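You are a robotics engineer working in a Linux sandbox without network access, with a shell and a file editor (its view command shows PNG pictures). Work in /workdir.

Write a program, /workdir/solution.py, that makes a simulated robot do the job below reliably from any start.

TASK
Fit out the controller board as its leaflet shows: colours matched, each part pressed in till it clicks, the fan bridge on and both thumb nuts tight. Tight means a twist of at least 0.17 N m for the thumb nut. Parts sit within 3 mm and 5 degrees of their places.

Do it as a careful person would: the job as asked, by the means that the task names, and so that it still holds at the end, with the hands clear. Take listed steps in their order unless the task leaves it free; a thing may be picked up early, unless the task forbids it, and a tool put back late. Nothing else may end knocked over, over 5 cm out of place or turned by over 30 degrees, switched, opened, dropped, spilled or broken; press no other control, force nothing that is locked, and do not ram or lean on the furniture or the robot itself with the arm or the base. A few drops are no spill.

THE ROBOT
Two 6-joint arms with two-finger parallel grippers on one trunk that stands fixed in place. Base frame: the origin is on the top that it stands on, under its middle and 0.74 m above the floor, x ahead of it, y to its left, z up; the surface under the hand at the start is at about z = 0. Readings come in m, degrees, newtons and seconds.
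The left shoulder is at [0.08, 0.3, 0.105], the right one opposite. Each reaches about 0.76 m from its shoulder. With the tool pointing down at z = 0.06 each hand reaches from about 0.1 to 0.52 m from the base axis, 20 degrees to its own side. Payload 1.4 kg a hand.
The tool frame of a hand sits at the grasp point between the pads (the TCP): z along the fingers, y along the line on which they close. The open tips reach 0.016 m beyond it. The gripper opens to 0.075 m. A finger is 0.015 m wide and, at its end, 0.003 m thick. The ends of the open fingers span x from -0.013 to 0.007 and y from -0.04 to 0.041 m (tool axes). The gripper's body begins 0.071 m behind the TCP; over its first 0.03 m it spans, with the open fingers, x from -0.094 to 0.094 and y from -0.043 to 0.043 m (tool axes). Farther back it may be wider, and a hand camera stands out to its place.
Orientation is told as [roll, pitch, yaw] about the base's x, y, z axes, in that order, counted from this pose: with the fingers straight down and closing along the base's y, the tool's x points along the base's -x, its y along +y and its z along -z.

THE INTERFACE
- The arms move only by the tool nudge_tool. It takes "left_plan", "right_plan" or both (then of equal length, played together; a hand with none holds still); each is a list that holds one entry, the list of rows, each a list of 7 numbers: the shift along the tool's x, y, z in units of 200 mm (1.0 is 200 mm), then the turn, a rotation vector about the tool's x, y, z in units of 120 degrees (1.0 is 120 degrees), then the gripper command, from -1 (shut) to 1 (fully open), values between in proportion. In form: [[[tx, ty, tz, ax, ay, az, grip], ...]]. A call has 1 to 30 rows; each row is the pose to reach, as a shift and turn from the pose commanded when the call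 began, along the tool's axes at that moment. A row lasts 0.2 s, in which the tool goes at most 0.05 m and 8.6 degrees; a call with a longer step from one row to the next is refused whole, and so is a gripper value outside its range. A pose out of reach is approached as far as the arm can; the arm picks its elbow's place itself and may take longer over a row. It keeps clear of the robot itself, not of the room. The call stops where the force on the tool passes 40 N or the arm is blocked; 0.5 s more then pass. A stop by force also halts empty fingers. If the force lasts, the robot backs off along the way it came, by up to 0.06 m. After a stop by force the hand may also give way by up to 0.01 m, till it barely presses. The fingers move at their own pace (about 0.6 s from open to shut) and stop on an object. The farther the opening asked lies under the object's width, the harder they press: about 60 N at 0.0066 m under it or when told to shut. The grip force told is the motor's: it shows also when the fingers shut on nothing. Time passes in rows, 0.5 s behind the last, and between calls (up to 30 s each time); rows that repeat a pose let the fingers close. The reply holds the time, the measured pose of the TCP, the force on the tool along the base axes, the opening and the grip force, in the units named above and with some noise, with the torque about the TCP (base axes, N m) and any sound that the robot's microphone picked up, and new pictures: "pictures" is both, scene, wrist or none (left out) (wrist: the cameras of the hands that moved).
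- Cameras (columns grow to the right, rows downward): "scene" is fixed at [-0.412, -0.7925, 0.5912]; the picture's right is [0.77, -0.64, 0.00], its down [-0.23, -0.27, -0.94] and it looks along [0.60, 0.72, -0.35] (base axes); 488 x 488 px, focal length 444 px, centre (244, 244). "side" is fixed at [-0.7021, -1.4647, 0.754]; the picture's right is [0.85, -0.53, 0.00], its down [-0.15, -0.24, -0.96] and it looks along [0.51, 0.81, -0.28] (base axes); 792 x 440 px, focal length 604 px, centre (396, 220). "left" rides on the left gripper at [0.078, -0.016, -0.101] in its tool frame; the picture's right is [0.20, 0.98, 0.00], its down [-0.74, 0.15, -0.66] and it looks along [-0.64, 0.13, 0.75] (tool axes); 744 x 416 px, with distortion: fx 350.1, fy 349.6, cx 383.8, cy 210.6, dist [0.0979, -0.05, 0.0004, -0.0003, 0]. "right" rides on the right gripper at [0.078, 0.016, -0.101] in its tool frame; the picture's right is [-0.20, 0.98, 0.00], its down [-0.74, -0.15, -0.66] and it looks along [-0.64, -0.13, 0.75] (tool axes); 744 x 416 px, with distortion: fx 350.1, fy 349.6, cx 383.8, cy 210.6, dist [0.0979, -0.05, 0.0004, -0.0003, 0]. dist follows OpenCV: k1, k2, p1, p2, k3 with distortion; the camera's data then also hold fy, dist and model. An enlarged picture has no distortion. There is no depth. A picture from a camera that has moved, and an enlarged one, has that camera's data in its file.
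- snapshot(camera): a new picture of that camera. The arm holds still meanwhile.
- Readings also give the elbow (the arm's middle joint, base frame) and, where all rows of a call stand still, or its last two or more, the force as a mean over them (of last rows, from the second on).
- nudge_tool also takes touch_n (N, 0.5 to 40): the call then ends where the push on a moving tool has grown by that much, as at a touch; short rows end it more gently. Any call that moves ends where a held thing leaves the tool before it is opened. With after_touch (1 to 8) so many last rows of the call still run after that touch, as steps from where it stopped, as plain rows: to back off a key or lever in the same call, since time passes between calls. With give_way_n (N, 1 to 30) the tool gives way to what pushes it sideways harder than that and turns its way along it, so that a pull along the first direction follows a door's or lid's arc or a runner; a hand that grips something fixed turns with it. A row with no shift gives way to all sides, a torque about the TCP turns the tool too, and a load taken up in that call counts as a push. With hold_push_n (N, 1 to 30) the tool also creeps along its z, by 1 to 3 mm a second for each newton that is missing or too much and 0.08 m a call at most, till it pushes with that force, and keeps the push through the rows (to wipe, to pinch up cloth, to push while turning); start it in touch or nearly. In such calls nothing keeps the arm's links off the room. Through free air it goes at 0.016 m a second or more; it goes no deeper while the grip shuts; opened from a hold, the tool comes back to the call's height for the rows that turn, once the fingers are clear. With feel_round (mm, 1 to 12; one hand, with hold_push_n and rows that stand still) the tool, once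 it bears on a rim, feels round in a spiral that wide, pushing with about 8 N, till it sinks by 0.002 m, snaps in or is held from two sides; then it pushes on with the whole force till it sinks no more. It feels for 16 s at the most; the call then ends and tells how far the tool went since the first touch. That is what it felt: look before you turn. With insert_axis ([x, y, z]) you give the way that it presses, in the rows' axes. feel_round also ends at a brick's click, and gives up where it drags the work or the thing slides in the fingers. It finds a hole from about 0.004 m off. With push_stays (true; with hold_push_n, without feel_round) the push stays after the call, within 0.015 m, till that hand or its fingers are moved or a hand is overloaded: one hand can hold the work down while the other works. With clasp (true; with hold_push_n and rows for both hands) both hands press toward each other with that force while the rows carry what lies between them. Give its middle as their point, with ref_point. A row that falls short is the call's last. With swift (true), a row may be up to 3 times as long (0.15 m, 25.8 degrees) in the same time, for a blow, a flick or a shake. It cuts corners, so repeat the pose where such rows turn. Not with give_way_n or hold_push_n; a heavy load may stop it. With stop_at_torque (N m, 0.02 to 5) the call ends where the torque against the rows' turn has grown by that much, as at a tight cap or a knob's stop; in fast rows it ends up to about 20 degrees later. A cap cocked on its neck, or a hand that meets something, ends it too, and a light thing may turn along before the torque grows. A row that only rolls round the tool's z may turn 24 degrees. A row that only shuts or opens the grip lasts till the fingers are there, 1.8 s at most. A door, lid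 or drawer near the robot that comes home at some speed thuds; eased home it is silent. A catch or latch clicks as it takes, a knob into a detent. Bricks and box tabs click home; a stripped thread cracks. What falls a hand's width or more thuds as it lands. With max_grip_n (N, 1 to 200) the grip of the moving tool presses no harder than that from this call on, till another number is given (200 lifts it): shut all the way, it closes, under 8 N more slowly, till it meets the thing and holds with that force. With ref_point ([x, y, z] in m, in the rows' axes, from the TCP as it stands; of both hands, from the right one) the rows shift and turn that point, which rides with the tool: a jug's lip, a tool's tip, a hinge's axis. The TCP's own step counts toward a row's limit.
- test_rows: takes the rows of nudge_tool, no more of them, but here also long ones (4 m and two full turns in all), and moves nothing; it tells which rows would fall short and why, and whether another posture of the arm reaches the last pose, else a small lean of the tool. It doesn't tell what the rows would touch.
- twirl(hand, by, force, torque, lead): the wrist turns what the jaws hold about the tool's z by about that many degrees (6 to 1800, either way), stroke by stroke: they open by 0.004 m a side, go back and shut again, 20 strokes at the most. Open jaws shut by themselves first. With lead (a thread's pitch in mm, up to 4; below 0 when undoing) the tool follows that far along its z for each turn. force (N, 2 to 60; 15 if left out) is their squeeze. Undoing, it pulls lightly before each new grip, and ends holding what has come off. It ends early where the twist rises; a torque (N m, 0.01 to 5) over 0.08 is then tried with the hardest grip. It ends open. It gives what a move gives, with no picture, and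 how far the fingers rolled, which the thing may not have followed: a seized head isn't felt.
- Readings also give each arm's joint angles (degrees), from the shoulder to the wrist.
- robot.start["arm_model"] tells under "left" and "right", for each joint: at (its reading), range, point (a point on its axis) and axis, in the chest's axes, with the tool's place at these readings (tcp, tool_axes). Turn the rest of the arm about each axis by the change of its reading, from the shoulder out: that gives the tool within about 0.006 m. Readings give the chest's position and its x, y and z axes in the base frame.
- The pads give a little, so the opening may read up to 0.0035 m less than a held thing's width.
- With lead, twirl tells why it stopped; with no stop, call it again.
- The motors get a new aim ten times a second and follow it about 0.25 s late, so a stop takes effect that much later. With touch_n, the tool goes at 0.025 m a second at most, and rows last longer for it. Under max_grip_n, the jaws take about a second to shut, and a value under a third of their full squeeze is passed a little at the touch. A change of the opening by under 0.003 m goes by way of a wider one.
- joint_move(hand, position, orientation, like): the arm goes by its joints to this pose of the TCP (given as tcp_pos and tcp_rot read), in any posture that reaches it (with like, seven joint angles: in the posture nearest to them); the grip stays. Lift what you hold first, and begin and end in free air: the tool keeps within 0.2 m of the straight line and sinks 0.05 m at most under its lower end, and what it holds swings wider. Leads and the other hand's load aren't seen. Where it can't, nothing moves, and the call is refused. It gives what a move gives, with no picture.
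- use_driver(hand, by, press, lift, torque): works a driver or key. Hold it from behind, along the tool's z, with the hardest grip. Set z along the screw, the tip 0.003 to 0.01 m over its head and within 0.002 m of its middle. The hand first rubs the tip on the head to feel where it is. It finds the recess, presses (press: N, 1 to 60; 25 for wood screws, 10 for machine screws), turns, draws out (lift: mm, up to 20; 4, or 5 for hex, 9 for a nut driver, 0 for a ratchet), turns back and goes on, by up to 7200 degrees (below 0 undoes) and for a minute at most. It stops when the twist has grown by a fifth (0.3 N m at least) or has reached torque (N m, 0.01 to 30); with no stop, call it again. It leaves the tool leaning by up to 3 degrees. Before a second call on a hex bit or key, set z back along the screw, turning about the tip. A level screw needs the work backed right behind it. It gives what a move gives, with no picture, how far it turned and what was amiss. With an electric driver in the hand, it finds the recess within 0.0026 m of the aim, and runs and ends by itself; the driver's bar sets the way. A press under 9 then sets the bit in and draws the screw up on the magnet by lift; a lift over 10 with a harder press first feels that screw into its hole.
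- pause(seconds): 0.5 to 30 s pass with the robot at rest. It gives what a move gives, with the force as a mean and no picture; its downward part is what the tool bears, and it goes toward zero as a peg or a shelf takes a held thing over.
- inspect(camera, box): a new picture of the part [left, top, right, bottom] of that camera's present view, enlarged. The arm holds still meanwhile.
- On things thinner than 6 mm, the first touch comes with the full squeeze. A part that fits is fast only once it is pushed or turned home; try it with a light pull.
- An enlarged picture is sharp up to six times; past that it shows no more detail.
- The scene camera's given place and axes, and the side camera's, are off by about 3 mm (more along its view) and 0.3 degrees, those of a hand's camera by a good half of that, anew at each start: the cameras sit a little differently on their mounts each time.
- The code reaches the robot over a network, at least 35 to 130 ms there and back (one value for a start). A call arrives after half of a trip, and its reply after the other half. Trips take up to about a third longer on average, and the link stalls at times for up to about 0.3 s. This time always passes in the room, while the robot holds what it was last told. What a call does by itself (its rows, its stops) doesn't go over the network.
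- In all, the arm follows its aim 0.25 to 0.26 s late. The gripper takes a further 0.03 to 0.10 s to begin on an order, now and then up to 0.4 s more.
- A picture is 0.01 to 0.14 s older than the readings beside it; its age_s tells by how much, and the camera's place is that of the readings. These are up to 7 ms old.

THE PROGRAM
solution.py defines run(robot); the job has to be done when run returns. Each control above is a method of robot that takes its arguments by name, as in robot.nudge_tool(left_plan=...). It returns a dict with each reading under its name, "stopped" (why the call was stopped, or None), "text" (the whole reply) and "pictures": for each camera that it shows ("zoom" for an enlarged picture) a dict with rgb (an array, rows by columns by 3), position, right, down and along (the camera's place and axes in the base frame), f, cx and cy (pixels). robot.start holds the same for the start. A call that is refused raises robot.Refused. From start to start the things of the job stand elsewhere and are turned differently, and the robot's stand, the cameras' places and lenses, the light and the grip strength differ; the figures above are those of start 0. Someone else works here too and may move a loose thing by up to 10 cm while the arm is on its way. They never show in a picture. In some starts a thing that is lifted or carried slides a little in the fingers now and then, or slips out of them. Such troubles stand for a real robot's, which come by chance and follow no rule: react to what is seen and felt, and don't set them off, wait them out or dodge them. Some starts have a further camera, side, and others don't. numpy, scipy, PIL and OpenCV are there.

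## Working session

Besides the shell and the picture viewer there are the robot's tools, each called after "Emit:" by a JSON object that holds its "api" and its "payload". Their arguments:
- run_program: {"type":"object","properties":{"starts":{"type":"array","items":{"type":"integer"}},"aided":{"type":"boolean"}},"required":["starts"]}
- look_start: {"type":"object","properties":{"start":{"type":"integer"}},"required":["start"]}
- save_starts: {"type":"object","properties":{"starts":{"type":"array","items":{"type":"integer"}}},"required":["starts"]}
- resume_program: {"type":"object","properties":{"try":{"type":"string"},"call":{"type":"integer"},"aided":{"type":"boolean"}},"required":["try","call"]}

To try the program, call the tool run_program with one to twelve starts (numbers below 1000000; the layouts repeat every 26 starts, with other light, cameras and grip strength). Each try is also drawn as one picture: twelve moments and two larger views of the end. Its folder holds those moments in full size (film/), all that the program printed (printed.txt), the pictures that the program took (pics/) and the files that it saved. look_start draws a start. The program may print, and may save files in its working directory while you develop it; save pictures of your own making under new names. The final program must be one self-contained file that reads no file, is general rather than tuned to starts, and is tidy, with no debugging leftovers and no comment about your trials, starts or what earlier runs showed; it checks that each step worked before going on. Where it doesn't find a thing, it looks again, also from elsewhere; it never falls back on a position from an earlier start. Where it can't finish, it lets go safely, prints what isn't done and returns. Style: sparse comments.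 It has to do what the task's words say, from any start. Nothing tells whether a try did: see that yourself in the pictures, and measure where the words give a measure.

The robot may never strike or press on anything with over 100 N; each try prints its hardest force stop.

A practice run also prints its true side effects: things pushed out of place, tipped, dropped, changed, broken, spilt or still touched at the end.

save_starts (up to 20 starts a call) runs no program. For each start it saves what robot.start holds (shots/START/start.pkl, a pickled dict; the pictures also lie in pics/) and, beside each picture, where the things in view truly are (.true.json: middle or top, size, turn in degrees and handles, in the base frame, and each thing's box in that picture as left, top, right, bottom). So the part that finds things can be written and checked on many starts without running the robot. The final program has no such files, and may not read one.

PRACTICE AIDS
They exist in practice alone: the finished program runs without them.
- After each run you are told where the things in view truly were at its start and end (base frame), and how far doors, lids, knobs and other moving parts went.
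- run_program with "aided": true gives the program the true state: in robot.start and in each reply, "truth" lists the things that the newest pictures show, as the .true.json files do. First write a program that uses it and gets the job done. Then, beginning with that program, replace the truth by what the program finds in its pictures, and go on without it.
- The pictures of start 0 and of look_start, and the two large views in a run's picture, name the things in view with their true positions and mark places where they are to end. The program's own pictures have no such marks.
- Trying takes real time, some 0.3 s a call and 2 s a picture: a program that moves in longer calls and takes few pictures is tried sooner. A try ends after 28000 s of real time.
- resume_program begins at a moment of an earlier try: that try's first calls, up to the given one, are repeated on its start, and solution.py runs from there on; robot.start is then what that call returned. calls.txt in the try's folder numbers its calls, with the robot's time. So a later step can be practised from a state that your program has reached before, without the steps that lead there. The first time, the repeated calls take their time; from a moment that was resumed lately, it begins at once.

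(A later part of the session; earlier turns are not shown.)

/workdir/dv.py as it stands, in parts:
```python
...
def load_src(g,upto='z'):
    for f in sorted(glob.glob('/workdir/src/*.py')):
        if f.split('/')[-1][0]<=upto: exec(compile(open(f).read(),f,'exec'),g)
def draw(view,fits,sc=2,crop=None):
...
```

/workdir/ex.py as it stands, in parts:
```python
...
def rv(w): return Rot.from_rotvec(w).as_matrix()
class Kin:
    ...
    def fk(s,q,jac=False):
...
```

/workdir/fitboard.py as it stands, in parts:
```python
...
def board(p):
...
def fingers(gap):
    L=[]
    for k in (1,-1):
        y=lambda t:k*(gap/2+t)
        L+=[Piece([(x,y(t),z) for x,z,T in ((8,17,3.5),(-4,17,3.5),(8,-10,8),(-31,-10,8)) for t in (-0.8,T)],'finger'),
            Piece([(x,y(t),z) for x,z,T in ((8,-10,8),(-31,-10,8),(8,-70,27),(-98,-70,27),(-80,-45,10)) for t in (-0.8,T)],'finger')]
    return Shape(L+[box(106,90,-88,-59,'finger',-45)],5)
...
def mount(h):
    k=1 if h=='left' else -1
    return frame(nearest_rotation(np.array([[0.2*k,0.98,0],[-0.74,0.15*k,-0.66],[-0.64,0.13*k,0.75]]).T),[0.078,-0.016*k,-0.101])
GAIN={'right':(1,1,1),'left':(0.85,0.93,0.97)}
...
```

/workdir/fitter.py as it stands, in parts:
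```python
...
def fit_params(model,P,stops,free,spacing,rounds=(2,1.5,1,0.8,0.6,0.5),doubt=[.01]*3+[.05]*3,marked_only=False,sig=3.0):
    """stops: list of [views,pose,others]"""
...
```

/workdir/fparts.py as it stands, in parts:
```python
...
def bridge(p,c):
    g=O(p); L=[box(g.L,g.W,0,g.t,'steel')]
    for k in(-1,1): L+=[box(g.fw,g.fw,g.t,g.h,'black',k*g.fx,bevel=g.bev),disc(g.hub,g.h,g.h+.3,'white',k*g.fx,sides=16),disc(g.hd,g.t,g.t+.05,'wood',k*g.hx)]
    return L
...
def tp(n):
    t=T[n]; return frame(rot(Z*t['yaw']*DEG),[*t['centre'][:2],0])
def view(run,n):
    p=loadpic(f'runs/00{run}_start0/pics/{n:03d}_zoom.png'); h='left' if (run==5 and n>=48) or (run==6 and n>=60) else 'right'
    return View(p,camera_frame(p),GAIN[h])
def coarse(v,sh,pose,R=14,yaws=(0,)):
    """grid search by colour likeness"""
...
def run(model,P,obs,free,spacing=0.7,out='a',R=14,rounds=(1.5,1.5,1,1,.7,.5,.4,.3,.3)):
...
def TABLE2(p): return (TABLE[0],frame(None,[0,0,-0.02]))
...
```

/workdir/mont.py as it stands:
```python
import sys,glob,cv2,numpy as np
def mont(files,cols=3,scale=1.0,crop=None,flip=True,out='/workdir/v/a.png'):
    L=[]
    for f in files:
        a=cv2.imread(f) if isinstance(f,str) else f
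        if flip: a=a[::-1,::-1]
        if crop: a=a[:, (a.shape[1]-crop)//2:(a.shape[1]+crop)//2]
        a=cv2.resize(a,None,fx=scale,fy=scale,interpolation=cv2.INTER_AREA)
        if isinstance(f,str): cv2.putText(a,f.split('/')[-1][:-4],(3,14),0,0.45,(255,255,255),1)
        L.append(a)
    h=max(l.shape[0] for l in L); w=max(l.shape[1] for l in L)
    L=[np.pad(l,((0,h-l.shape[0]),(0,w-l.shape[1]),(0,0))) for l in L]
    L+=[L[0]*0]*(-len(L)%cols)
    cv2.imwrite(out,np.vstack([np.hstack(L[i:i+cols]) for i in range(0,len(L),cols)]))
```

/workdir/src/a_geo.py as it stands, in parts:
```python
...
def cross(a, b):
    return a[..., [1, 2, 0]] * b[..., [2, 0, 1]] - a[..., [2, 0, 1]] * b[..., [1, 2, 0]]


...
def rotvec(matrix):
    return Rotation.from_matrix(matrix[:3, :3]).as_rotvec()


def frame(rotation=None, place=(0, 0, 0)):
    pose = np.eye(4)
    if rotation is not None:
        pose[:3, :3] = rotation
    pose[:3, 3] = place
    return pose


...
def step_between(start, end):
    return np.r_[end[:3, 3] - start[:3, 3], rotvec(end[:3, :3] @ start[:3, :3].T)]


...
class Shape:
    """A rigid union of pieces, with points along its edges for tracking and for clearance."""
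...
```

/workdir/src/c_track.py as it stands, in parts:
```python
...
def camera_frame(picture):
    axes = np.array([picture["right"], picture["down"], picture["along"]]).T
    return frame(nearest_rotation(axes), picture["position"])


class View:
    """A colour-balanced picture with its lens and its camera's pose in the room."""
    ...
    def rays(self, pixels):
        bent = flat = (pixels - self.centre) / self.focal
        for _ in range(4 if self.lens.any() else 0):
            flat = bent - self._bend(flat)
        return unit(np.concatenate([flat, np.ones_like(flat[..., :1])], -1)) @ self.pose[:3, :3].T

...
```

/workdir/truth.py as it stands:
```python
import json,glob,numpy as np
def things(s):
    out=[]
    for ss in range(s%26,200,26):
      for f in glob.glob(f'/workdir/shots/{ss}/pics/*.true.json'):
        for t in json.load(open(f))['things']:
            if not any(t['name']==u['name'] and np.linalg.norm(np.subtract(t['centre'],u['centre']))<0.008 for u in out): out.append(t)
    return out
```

View /workdir/v/a.png

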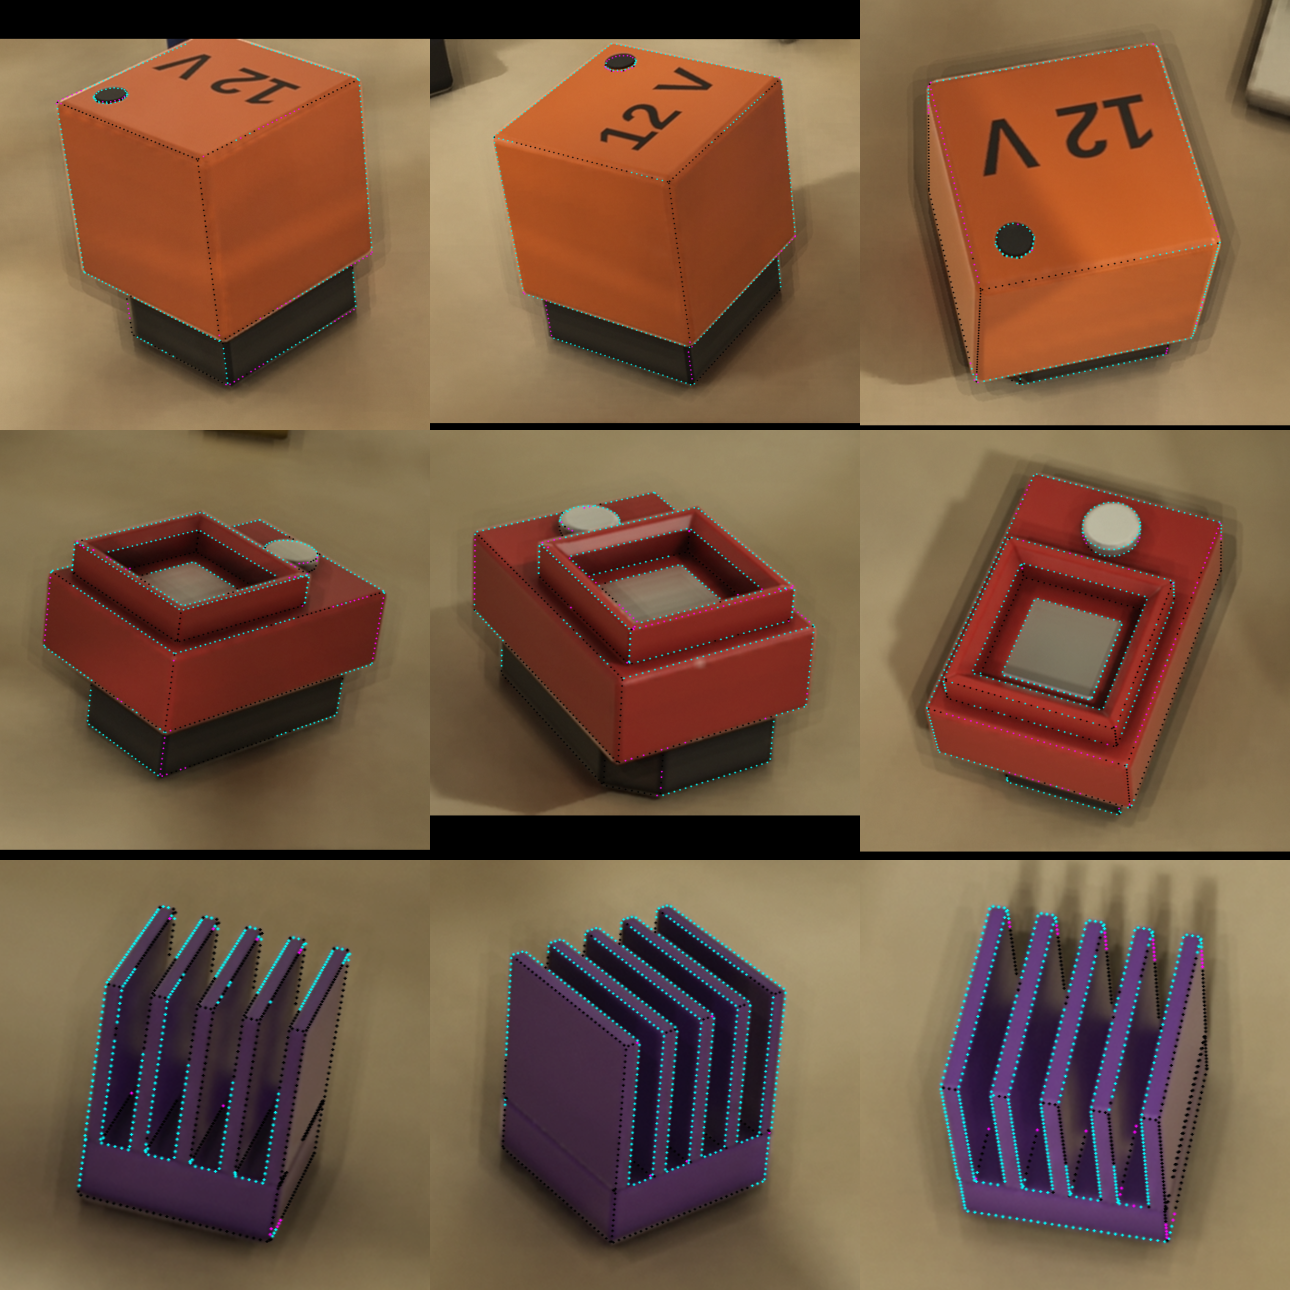

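View /workdir/v/b.png

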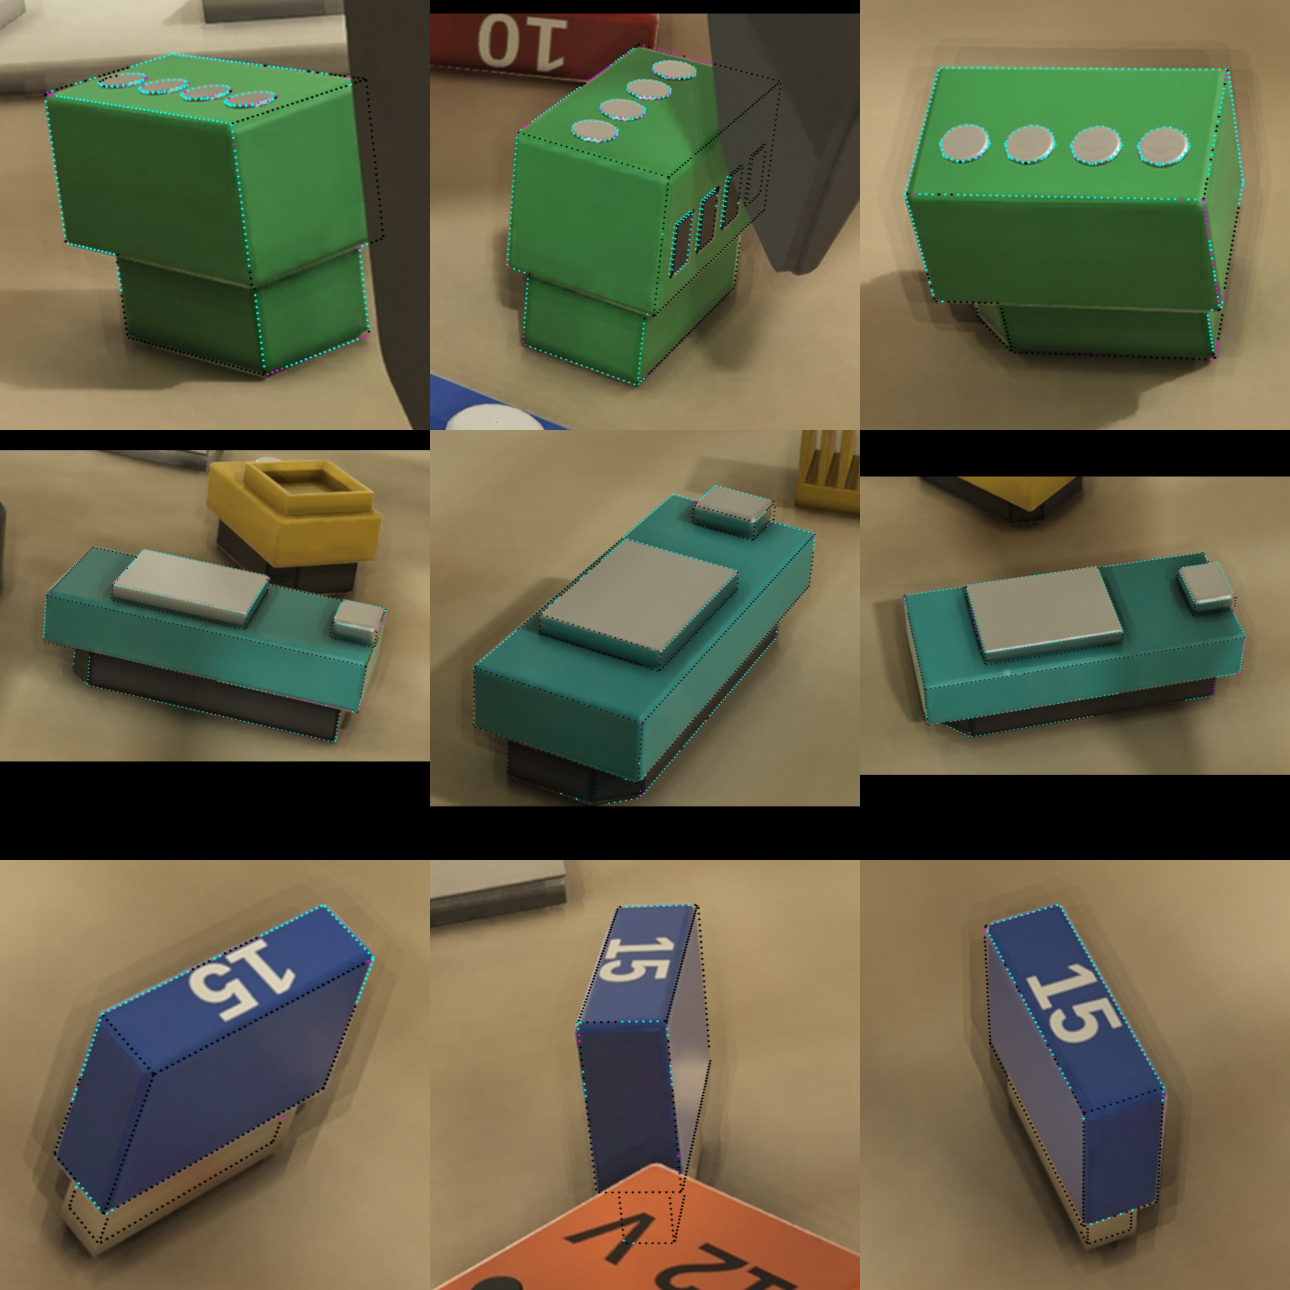

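```bash
cd /workdir
cat > fp2.py <<'E'
from fparts import *
w=sys.argv[1]
if w=='bridge':
    P=dict(L=222,W=40,t=3,fw=38,h=13.5,fx=45,bev=.6,hub=14,hd=7,hx=100)
    S=[]
    for n in (22,24,26):
        v=view(6,n); oth=[(fingers(75),frame(rot(Z*0),[0,0,9])),TABLE2(0)]
        sh=Shape(bridge(P,0),1.); p=coarse(v,sh,tp('fan bridge'),14); F=Fit([v],sh,p,[.004]*3+[.03]*3,oth,spans=(4,3,2,1.5)); S.append([[v],F.pose,oth])
    P=fit_params(lambda p:bridge(p,0),P,S,[k for k in P if k not in('W','bev')],1.,rounds=(3,3,2,2,1.5,1,1,.7,.5,.5),doubt=[.004]*3+[.01]*3,sig=3)
    mont([draw(s[0][0],[s[3]],1.2) for s in S],2)
    for s in S: print(step_between(tp('fan bridge'),s[1])*[1e3,1e3,1e3,57,57,57])
if w=='nut':
    P=dict(fd=19,fh=1.5,d=22,h=11,hole=6)
    obs=[]
    for n,px in ((7,(744-510,417-195)),(9,(744-530,417-215)),(11,(744-342,417-285))):
        v=view(6,n); r=v.rays(np.array(px,float)); e=v.pose[:3,3]; c=e+r*(0.005-e[2])/r[2]; print(c); obs.append((6,n,'steel',frame(None,[c[0],c[1],0])))
    run(nut,P,obs,['fd','fh','h','hole'],0.6,R=0,out='b')
E
python fp2.py bridge | tail -5; python fp2.py nut | tail -8
```

```text
0.5 0.768 0.05
L=222.12(0.97), t=-0.70(0.07), fw=39.66(0.16), h=10.88(0.09), fx=46.23(0.20), hub=16.16(0.12), hd=7.00(3.00), hx=100.00(3.00)
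[-1.49  8.77  4.52  0.44 -1.22  2.79]
[ 1.59  9.44  3.79  0.35 -1.19  2.19]
[ 4.03  9.88  3.04  0.78 -0.95  2.32]
0.5 0.623 0.02
0.4 0.622 0.05
0.3 0.625 0.03
0.3 0.617 0.02
fd=18.94(1.89), fh=1.13(1.01), h=11.33(0.99), hole=6.12(0.09)
7 0.59 [-24.1    6.18  12.65  -1.69  -2.94  -0.  ]
9 0.65 [-6.73  8.68 13.64 -0.92 -1.85  0.02]
11 0.61 [-20.08   2.44  12.36  -1.87  -2.4   -0.08]
```

View /workdir/v/a.png

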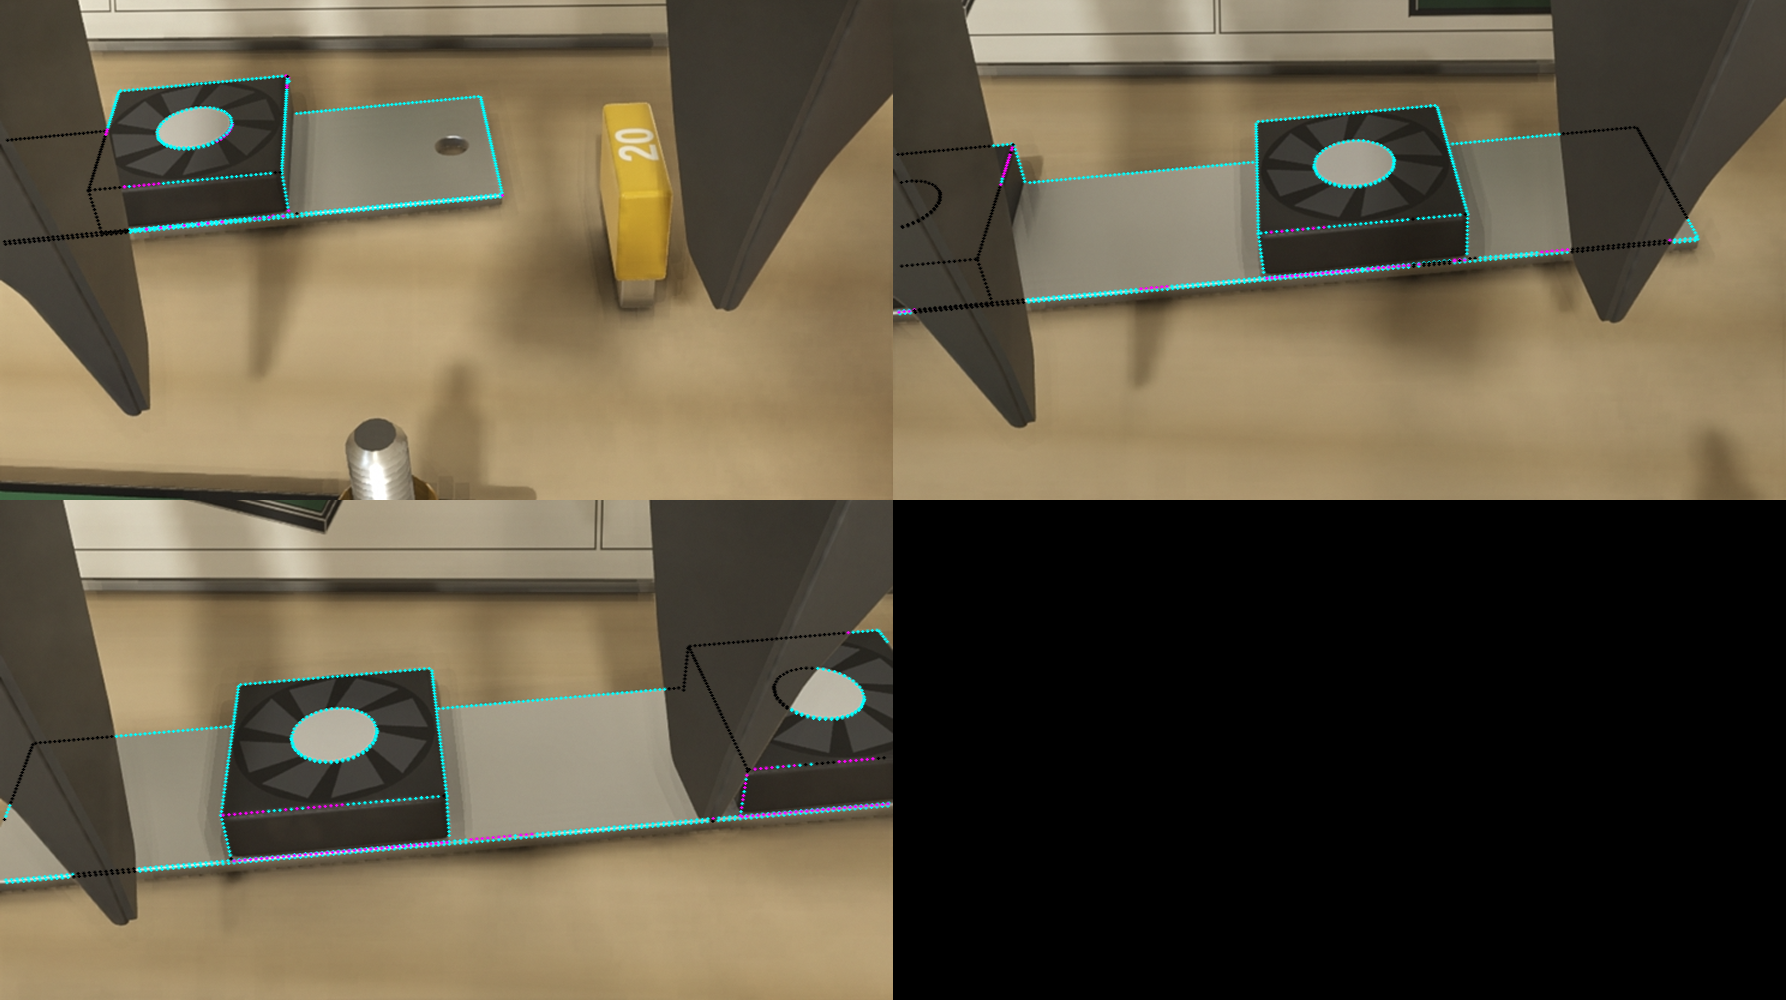

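View /workdir/v/b.png

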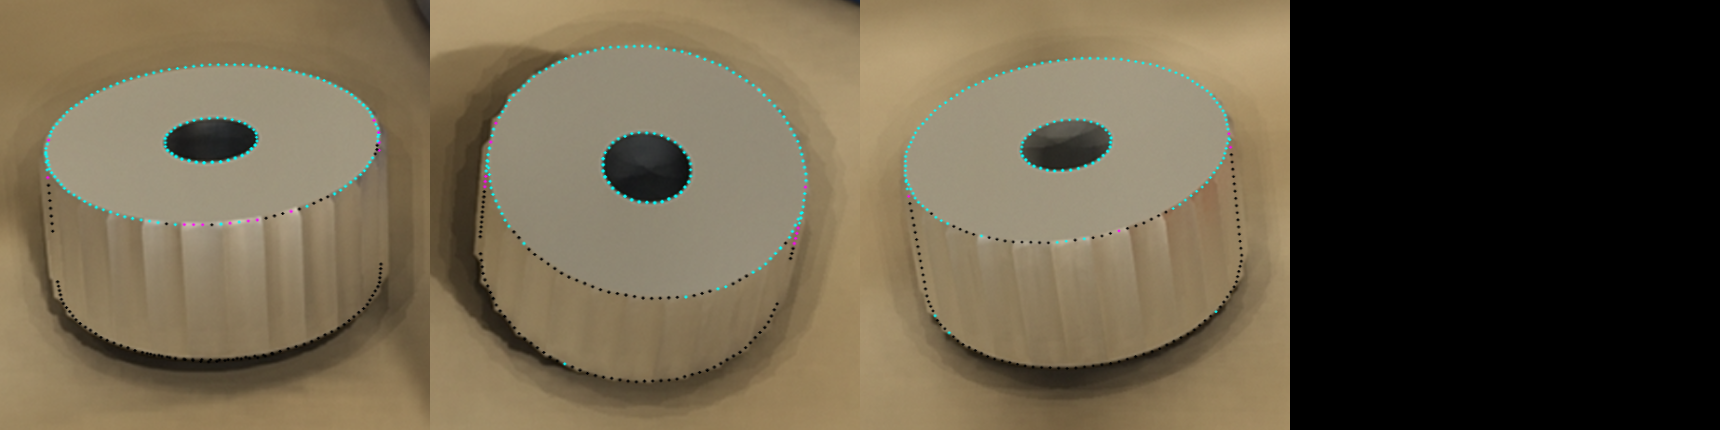

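```bash
cd /workdir
python -c "
import pickle,numpy as np
np.set_printoptions(precision=4,suppress=True,linewidth=170)
from ex import *
for s in (0,8):
  S=pickle.load(open(f'shots/{s}/start.pkl','rb'))
  for h in ('left','right'):
    K=Kin(S,h); q=np.radians([0,0,90,0,90,0]); p,R,J=K.fk(q,True)
    A=J[3:].T; print(s,h,p,R.ravel()); 
    Rr=np.eye(3); t=np.zeros(3)
    for i in range(6):
        print('  ',Rr@K.pt[i]+t,Rr@K.ax[i],np.degrees(K.lim[i])); Ri=rv(K.ax[i]*(q[i]-K.q0[i])); t=t+Rr@(K.pt[i]-Ri@K.pt[i]); Rr=Rr@Ri
print(S['text'][:1500]); print([k for k in S])
"
```

```text
0 left [0.5654 0.3    0.3851] [-0. -0.  1. -0.  1.  0. -1. -0. -0.]
   [0.0601 0.3    0.0642] [ 0.  0. -1.] [-148.  173.]
   [0.0801 0.3    0.1051] [-0.0001  1.      0.    ] [-88. 118.]
   [0.08   0.2999 0.3691] [-0.0001  1.     -0.    ] [  2. 175.]
   [0.3251 0.3    0.4291] [-0.0001  1.      0.    ] [-88.  88.]
   [0.3991 0.3    0.4686] [-0. -0.  1.] [  2. 178.]
   [0.4343 0.3    0.4291] [-1.  0.  0.] [-118.  118.]
0 right [ 0.5654 -0.3     0.3851] [-0.0001 -0.0001  1.      0.      1.      0.0001 -1.      0.     -0.0001]
   [ 0.0601 -0.3     0.0642] [0. 0. 1.] [-148.  173.]
   [ 0.0801 -0.3     0.1051] [-0.  1.  0.] [-88. 118.]
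   [ 0.0801 -0.2999  0.3691] [-0.  1.  0.] [  2. 175.]
   [ 0.3251 -0.3     0.4291] [-0.  1.  0.] [-88.  88.]
   [ 0.399  -0.3     0.4686] [-0.0001 -0.     -1.    ] [  2. 178.]
   [ 0.4344 -0.3     0.4291] [ 1.      0.0001 -0.    ] [-118.  118.]
8 left [0.5653 0.3001 0.3851] [ 0.0001 -0.0001  1.      0.0001  1.      0.0001 -1.      0.0001  0.0001]
   [0.06   0.3001 0.0641] [ 0.  0. -1.] [-148.  173.]
   [0.08   0.3001 0.105 ] [-0.0001  1.      0.    ] [-88. 118.]
   [0.08   0.3001 0.369 ] [-0.0001  1.     -0.    ] [  2. 175.]
   [0.325  0.3001 0.4291] [-0.0001  1.      0.    ] [-88.  88.]
   [0.3991 0.3001 0.4686] [-0.0001 -0.      1.    ] [  2. 178.]
   [0.4343 0.3002 0.429 ] [-1.     -0.     -0.0001] [-118.  118.]
8 right [ 0.5654 -0.3     0.3851] [ 0.0001  0.      1.     -0.0001  1.     -0.     -1.     -0.0001  0.0001]
   [ 0.06   -0.2999  0.0641] [0. 0. 1.] [-148.  173.]
   [ 0.08   -0.2999  0.105 ] [0.0001 1.     0.    ] [-88. 118.]
   [ 0.08   -0.2999  0.369 ] [0.0001 1.     0.    ] [  2. 175.]
   [ 0.325  -0.2999  0.429 ] [0.0001 1.     0.    ] [-88.  88.]
   [ 0.3991 -0.2999  0.4685] [ 0. -0. -1.] [  2. 178.]
   [ 0.4343 -0.2999  0.429 ] [ 1.     -0.      0.0001] [-118.  118.]
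t: 0.0
left_tcp_pos: [0.1879, 0.6278, 0.1056]
left_tcp_rot: [0.4, 0.3, 0.0]
left_ft_force: [1.0, 0.0, -0.9]
left_wrist_torque: [0.03, 0.03, -0.01]
left_finger_gap: 0.0748
left_grip_force: 0.1
left_joint angles: [-62.1, 21.6, 0.0, 83.2, 74.9, 90.4, -62.1]
left_elbow: [0.1147, 0.4022, 0.3494]
right_tcp_pos: [0.3955, -0.2958, 0.1231]
right_tcp_rot: [0.4, 2.1, -0.1]
right_ft_force: [0.5, 0.2, -0.1]
right_wrist_torque: [0.0, -0.01, -0.03]
right_finger_gap: 0.0751
right_grip_force: 0.0
right_joint angles: [0.4, 26.2, 0.0, 73.1, 82.8, 89.6, 0.5]
right_elbow: [0.1981, -0.2977, 0.3402]
chest position: [-0.0, 0.0001, 0.105]
chest axes: [[1.0, 0.0, 0.0], [0.0, 1.0, 0.0], [0.0, 0.0, 1.0]]
['stopped', 'text', 't', 'left_tcp_pos', 'left_tcp_rot', 'left_ft_force', 'left_wrist_torque', 'left_finger_gap', 'left_grip_force', 'left_joint angles', 'left_elbow', 'right_tcp_pos', 'right_tcp_rot', 'right_ft_force', 'right_wrist_torque', 'right_finger_gap', 'right_grip_force', 'right_joint angles', 'right_elbow', 'chest position', 'chest axes', 'pictures', 'arm_model']
```

```bash
cd /workdir; cat > src/d_kin.py <<'E'


# ---------------------------------------------------------------- arm kinematics

SHOULDER = np.array([0.02, 0.105])
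UPPER_ARM = 0.264
FOREARM = np.array([0.245, 0.06])
WRIST_LINK = 0.074
WRIST_TO_TCP = np.array([0.044, 0.0, 0.1663])
HAND_AT_ZERO = np.array([[0.0, 0, 1], [0, 1, 0], [-1, 0, 0]])
JOINT_RANGE = np.array([[-140, -88, 2, -88, 2, -118], [140, 118, 175, 88, 178, 118]]) * DEG
JOINT_STIFFNESS = np.array([80.0, 80, 80, 10, 10, 10])


def spin(axis, angles):
    """Rotation matrices about a coordinate axis."""
    i, j = (axis + 1) % 3, (axis + 2) % 3
    turn = np.zeros(np.shape(angles) + (3, 3))
    turn[..., axis, axis] = 1
    turn[..., i, i] = turn[..., j, j] = np.cos(angles)
    turn[..., j, i] = np.sin(angles)
    turn[..., i, j] = -turn[..., j, i]
    return turn


def links(base, joints):
    """Points on the six joint axes, the axes, and the tool's pose."""
    q1, q2, q3, q4, q5, q6 = np.moveaxis(joints, -1, 0)
    turret = spin(2, q1)
    upper = turret @ spin(1, q2)
    fore = upper @ spin(1, q3 - np.pi / 2)
    pitch = fore @ spin(1, q4)
    swing = pitch @ spin(2, np.pi / 2 - q5)
    hand = swing @ spin(0, q6) @ HAND_AT_ZERO
    shoulder = base + turret @ [SHOULDER[0], 0, SHOULDER[1]]
    elbow = shoulder + upper[..., 2] * UPPER_ARM
    knuckle = elbow + fore @ [FOREARM[0], 0, FOREARM[1]]
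    wrist = knuckle + pitch[..., 0] * WRIST_LINK
    pose = np.zeros(hand.shape[:-2] + (4, 4))
    pose[..., :3, :3], pose[..., :3, 3], pose[..., 3, 3] = hand, wrist + hand @ WRIST_TO_TCP, 1
    points = np.stack([base + 0 * shoulder, shoulder, elbow, knuckle, wrist, wrist], -2)
    axes = np.stack([turret[..., 2], upper[..., 1], fore[..., 1], pitch[..., 1], -swing[..., 2], swing[..., 0]], -2)
    return points, axes, pose


def forward(base, joints):
    return links(base, joints)[2]


def jacobian(base, joints):
    points, axes, pose = links(base, joints)
    return np.hstack([cross(axes, pose[:3, 3] - points), axes]).T


def inverse(base, poses):
    """Elbow-up joint angles of tool poses; a pose beyond reach gives a straight arm."""
    hand = poses[..., :3, :3]
    wrist = poses[..., :3, 3] - hand @ WRIST_TO_TCP - base
    q1 = np.arctan2(wrist[..., 1], wrist[..., 0])
    hand = spin(2, -q1) @ hand
    swing = -np.arcsin(np.clip(hand[..., 1, 2], -1, 1))
    pitch = np.arctan2(-hand[..., 2, 2], hand[..., 0, 2])
    rolled = spin(2, swing) @ spin(1, -pitch) @ hand
    out = np.hypot(wrist[..., 0], wrist[..., 1]) - WRIST_LINK * np.cos(pitch) - SHOULDER[0]
    up = wrist[..., 2] + WRIST_LINK * np.sin(pitch) - SHOULDER[1]
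    fore = np.hypot(*FOREARM)
    bend = np.arccos(np.clip((out ** 2 + up ** 2 - UPPER_ARM ** 2 - fore ** 2) / (2 * UPPER_ARM * fore), -1, 1))
    q2 = np.arctan2(out, up) - np.arctan2(fore * np.sin(bend), UPPER_ARM + fore * np.cos(bend))
    q3 = bend + np.arctan2(FOREARM[1], FOREARM[0])
    return np.stack([q1, q2, q3, pitch - q2 - q3 + np.pi / 2, swing + np.pi / 2,
                     np.arctan2(rolled[..., 2, 1], rolled[..., 1, 1])], -1)
E
cat > t1.py <<'E'
from dv import *
load_src(globals(),'d')
from ex import Kin
S=pickle.load(open('shots/8/start.pkl','rb'))
for h,k in(('left',1),('right',-1)):
    K=Kin(S,h); base=np.array([0.06,0.3*k,0]); sg=np.array([-k,1,1,1,-k,-k]); E=[]
    for i in range(200):
        q=np.random.uniform([-1,-.5,.6,-1.4,.7,-2],[1,1.2,2.4,1.5,2.4,2]); qq=q*sg
        if k==1: qq[4]+=np.pi
        p,R,J=K.fk(qq,True); T=forward(base,q); E.append(np.r_[np.abs(T[:3,3]-p).max()*1e3,np.abs(T[:3,:3]-R).max()*1e3,np.abs(inverse(base,T)-q).max(),np.abs(J*sg-jacobian(base,q)).max()])
    print(np.max(E,0))
E
python t1.py
cat > solution.py <<'E'
import sys; sys.path.insert(0,'/workdir')
from dv import *
load_src(globals(),'d')
from fitboard import mount
def rpy(r): return Rotation.from_euler('xyz',r,degrees=True).as_matrix()@DOWN
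class A:
    def __init__(s,robot,h):
        s.r=robot;s.h=h;s.base=np.array([0.06,0.3 if h=='left' else -0.3,0]); s.o=robot.start; s.q=s.meas(); s.g=1
        T=forward(s.base,s.q); s.o=robot.joint_move(hand=h,position=list(T[:3,3]),orientation=list(Rotation.from_matrix(T[:3,:3]@DOWN).as_euler('xyz',degrees=True)))
    def meas(s): return inverse(s.base,frame(rpy(s.o[s.h+'_tcp_rot']),s.o[s.h+'_tcp_pos']))
    def go(s,q,dither=False,pic='none'):
        n=1
        while True:
            Q=s.q+np.linspace(0,1,n+1)[:,None]*(q-s.q); T=forward(s.base,Q); st=np.array([step_between(a,b) for a,b in zip(T,T[1:])])
            if np.linalg.norm(st[:,:3],axis=1).max()<0.04 and np.linalg.norm(st[:,3:],axis=1).max()<8*DEG: break
            n+=1
        Q=list(Q[1:])+[q]
        if dither: Q+=[q+a*np.array([.3,.65,-.6,.35,.35,.35])*DEG*0.7 for a in (3,-2.5,2,-1.6,1.3,-1,.6,0)]
        while Q:
            C=inv(forward(s.base,s.q))@forward(s.base,np.array(Q[:18])); s.q=Q[:18][-1]; Q=Q[18:]
            s.o=s.r.nudge_tool(**{s.h+'_plan':[[[*(c[:3,3]/.2),*(rotvec(c)/DEG/120),s.g] for c in C]]},pictures='none' if Q else pic)
            if s.o['stopped'] or 'out of reach' in s.o['text']: print(s.o['text'])
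def run(robot):
    rng=np.random.default_rng(1); arms={h:A(robot,h) for h in('left','right')}; log=[]
    park=lambda h:np.array([55 if h=='left' else -55,-5,85,75,90,0])*DEG
    Bc=np.array([0.322,-0.09,0.01])
    for h,a in arms.items(): a.go(park(h))
    for h,a in arms.items():
        Q=rng.uniform(np.array([-90,-15,45,0,55,-110])*DEG,np.array([90,70,130,85,125,110])*DEG,(400000,6)); T=forward(a.base,Q); C=T@mount(h)
        l=np.einsum('nji,nj->ni',C[:,:3,:3],Bc-C[:,:3,3]); d=np.linalg.norm(l,axis=1)
        ok=(T[:,2,3]>0.11)&(T[:,2,2]<-0.75)&(d<0.36)&(np.abs(l[:,0]/l[:,2])<0.5)&(np.abs(l[:,1]/l[:,2]+0.1)<0.25)&(l[:,2]>0)&(T[:,0,3]<0.46)&(T[:,0,3]>0.15)
        Q=list(Q[ok][:36]); print(h,ok.sum()); i=0
        while Q:
            q=Q.pop(int(np.argmin([np.abs(q-a.q).max() for q in Q]))); 
            for dither in (False,True) if i%3==0 else (bool(i%2),):
                q0=a.q; a.go(q,dither,'wrist'); p=dict(a.o['pictures'][h]); log.append(dict(h=h,q0=q0,qc=q,q=a.meas(),dither=dither,pic=p,gap=a.o[h+'_finger_gap']))
            i+=1
        a.go(park(h)+np.array([0,15,0,-10,0,0])*DEG)
        for g in (1,0,-.5,-.8):
            a.g=g; a.go(a.q); a.go(a.q)
            p=robot.inspect(camera=h,box=[200,130,570,338] if g>0.5 else [284,170,484,282])['pictures']['zoom']
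            log.append(dict(h=h,q=a.meas(),pic=dict(p),gap=a.o[h+'_finger_gap'],finger=True))
        a.g=1; a.go(park(h))
    pickle.dump(log,open('log.pkl','wb'))
E
```

```text
[0.23 0.24 3.14 0.  ]
[0.22 0.25 6.28 0.  ]
```

Emit:
{"api": "run_program", "payload": {"starts": [0]}}

```text
start 0: the program ran to its end; ended at 274 s after 131 calls; force stops 0; side effects: none; picture: runs/011_start0/film.png
truly, at the start (base frame, m): fan bridge middle [0.482, -0.095, 0.007], turned -80.0 degrees; red driver module middle [0.343, 0.108, 0.011], turned 56.0 degrees; red heat sink middle [0.132, -0.008, 0.009], turned 78.0 degrees; blue driver module middle [0.181, -0.225, 0.011], turned 56.0 degrees; blue heat sink middle [0.113, 0.11, 0.009], turned -151.0 degrees; yellow driver module middle [0.498, 0.196, 0.011], turned 128.0 degrees; yellow heat sink middle [0.438, 0.126, 0.009], turned 13.0 degrees; purple driver module middle [0.261, 0.064, 0.011], turned 99.0 degrees; purple heat sink middle [0.192, 0.105, 0.009], turned 91.0 degrees; terminal block middle [0.127, -0.086, 0.011], turned -100.0 degrees; terminal block middle [0.229, 0.006, 0.011], turned 126.0 degrees; terminal block middle [0.168, -0.109, 0.011], turned -132.0 degrees; terminal block middle [0.236, -0.247, 0.011], turned -32.0 degrees; processor module middle [0.439, 0.197, 0.01], turned 89.0 degrees; relay middle [0.401, -0.292, 0.016], turned 31.0 degrees; red fuse middle [0.302, -0.242, 0.005], turned 179.0 degrees
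truly, at the end (base frame, m): fan bridge middle [0.482, -0.095, 0.007], turned -80.0 degrees; red driver module middle [0.343, 0.108, 0.011], turned 56.0 degrees; red heat sink middle [0.132, -0.008, 0.009], turned 78.0 degrees; blue driver module middle [0.181, -0.225, 0.011], turned 56.0 degrees; blue heat sink middle [0.113, 0.11, 0.009], turned -151.0 degrees; purple driver module middle [0.261, 0.064, 0.011], turned 99.0 degrees; purple heat sink middle [0.192, 0.105, 0.009], turned 91.0 degrees; terminal block middle [0.127, -0.086, 0.011], turned -100.0 degrees; terminal block middle [0.229, 0.006, 0.011], turned 126.0 degrees; terminal block middle [0.168, -0.109, 0.011], turned -132.0 degrees; terminal block middle [0.236, -0.247, 0.011], turned -32.0 degrees; processor module middle [0.439, 0.197, 0.01], turned 89.0 degrees; relay middle [0.401, -0.292, 0.016], turned 31.0 degrees; red fuse middle [0.302, -0.242, 0.005], turned 179.0 degrees; blue fuse middle [0.462, -0.305, 0.015], turned 70.0 degrees; yellow fuse middle [0.462, -0.233, 0.015], turned -86.0 degrees
left 1769
right 1967
```

```bash
cd /workdir; cat > cal1.py <<'E'
from fitboard import *
load_src(globals(),'d')
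L=pickle.load(open('runs/011_start0/log.pkl','rb')); P=pickle.load(open('v/bP.pkl','rb')); P['H']=8
sh=Shape(board(P),3); B0=frame(rot(Z*-88.3*DEG),[0.3225,-0.0895,0.009]); out=[]; prev=B0
for l in L:
    if l.get('finger'): continue
    h=l['h']; p=l['pic']; v=View(p,camera_frame(p),GAIN[h]); oth=[(fingers(75),v.pose@inv(mount(h)))]
    F=max((Fit([v],sh,g,[.01]*3+[.05]*3,oth,spans=(12,8,5,3,2,1,.6)) for g in (prev,B0)),key=lambda F:F.quality); prev=F.pose
    out.append(dict(h=h,q=l['q'],qc=l['qc'],q0=l['q0'],dither=l['dither'],cam=v.pose,B=F.pose,info=F.information,quality=F.quality))
    print(h[0],int(l['dither']),round(F.quality,2),F.count,np.degrees(l['q']).round(0),(step_between(B0,F.pose)*[1e3,1e3,1e3,57,57,57]).round(1))
pickle.dump(out,open('v/cal1.pkl','wb'))
E
python cal1.py | awk 'NR%3==1 || NR%12==2'
```

```text
l 0 0.64 1006 [-32.  25.  71.  74. 100.  39.] [-5.1  5.3  3.4  1.3  1.5 -4. ]
l 1 0.65 1059 [-32.  26.  70.  75. 100.  39.] [-5.   5.3  3.8  1.1  1.6 -4. ]
l 0 0.78 1205 [-61.  23.  82.  54.  82.  38.] [ 7.9  3.6  2.9  2.6  0.5 -3.8]
l 0 0.68 1386 [-60.   6.  84.  74.  82.  65.] [ 1.5  7.9 -0.1  2.6  1.  -4.1]
l 1 0.71 1380 [-86.  -5. 117.  56.  68.  55.] [ 7.6  0.4 -1.2  3.1  0.  -3.9]
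l 0 0.66 1104 [-44.  17.  93.  35. 106.  87.] [10.2  3.4  0.1  1.8  0.7 -3.5]
l 1 0.69 1126 [-44.  18.  93.  34. 106.  88.] [ 9.1  2.9  0.1  1.9  0.6 -3.7]
l 1 0.7 1470 [-59.  10. 106.  38.  78.  95.] [ 8.5  3.8 -1.   2.8  0.8 -3.6]
l 1 0.74 1271 [-56.  19.  82.  79. 106.  55.] [ 0.2 -0.7  3.5  1.2  1.4 -4. ]
l 1 0.6 1314 [-34.  -6. 111.  54. 117.  27.] [-4.3  1.1 -1.5  1.2  0.7 -3.7]
l 0 0.7 793 [-55.  28.  70.  83.  67.  14.] [-1.5  8.1  2.7  2.9  2.  -3.7]
l 1 0.7 822 [-55.  29.  70.  83.  67.  14.] [-2.2  7.7  3.2  3.   2.1 -3.9]
l 0 0.51 683 [-64. -10. 122.  43.  57.  15.] [  0.7   8.3 -10.3   3.9   0.9  -3.3]
l 0 0.68 1288 [-62.  23.  72.  83.  91. -31.] [-1.5 -0.3  4.3  1.9  1.2 -4.1]
l 1 0.62 1279 [-61.  -5. 107.  55.  97. -55.] [-0.2 -1.  -0.5  2.   0.5 -3.6]
l 0 0.77 1317 [-57.  17.  86.  49.  98. -93.] [ 7.6 -2.5  4.5  1.8 -0.  -3.5]
l 1 0.79 1343 [-56.  18.  85.  49.  99. -93.] [ 7.  -2.4  5.   1.9  0.1 -3.7]
l 1 0.83 1427 [ -58.   27.   77.   53.   90. -102.] [ 7.2 -3.3  5.6  2.3  0.3 -3.9]
l 1 0.71 1487 [-66.  18.  73.  75.  84. -92.] [ 3.5 -0.4  4.3  2.4  0.6 -4. ]
l 1 0.8 1262 [-43.  39.  52.  81. 109. -83.] [ 3.4 -2.5  8.4  1.   1.3 -3.8]
r 0 0.83 1551 [  8.  -5. 111.  72.  68.  30.] [-0.8 -4.8  9.3  0.7 -2.4  0.8]
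r 1 0.83 1557 [  9.  -5. 111.  72.  68.  30.] [-0.4 -5.2  9.   0.7 -2.4  0.6]
r 0 0.84 1395 [ 16.   0. 109.  75.  57.  59.] [ 0.9 -1.7 10.5  1.4 -2.2  0.2]
r 0 0.84 1490 [31. 30. 71. 82. 63. 25.] [ 2.9 -0.1  4.3  2.  -1.8  0.6]
r 1 0.77 1171 [ 21. -10. 109.  80.  96.  -7.] [-5.2 -5.6  8.9  0.7 -1.3  0.8]
r 0 0.81 1490 [ 61.  -4. 110.  82.  97. -38.] [-7.4  2.5  6.4  1.6  0.5  0.6]
r 1 0.82 1492 [ 61.  -3. 109.  82.  97. -38.] [-7.2  2.7  6.3  1.7  0.4  0.6]
r 1 0.78 1449 [ 34.  -4.  92.  83.  86. -66.] [ 4.  -1.  10.4  1.5 -1.3  0.7]
r 1 0.77 1325 [ 26. -13. 104.  67. 101. -62.] [ 2.5 -9.3  9.4 -0.  -1.5  0.7]
r 1 0.8 1247 [ 33.  -9. 118.  55. 108. -46.] [-1.  -8.5  8.   0.2 -1.2  0.5]
r 0 0.71 1580 [  21.   17.   83.   77.   79. -104.] [ 5.9 -7.2  5.4  1.2 -1.7  0.9]
r 1 0.71 1594 [  22.   18.   82.   78.   80. -104.] [ 6.3 -7.9  5.8  1.3 -1.5  0.7]
r 0 0.82 1348 [  52.  -11.  104.   74.  102. -108.] [ 0.8  3.5 10.8  1.4 -0.7  0.9]
r 0 0.81 1033 [ 46.  35.  66.  84. 109. -56.] [ 2.3 -6.   4.6  1.2 -0.1  0.5]
r 1 0.76 1579 [ 54.  -5. 105.  76. 107.  42.] [-5.4  2.6  7.3  1.  -0.2  0.6]
r 0 0.77 1666 [ 56.  21.  74.  83. 101.  69.] [-0.8  4.6  5.   1.4 -0.2  0.5]
r 1 0.77 1669 [ 56.  21.  74.  83. 101.  69.] [-0.8  5.   5.5  1.4 -0.3  0.7]
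r 1 0.84 1291 [ 37.  -0. 108.  47.  97.  96.] [ 3.4 -1.8  8.4  0.6 -1.4  0.6]
r 1 0.82 1544 [ 50. -14. 127.  36.  98. 108.] [ 0.1  3.4 10.6  0.8 -1.5  0.6]
r 1 0.7 1283 [ 55.  13.  88.  84.  84. 108.] [-3.9 10.1  4.8  2.1  0.1  0.7]
```

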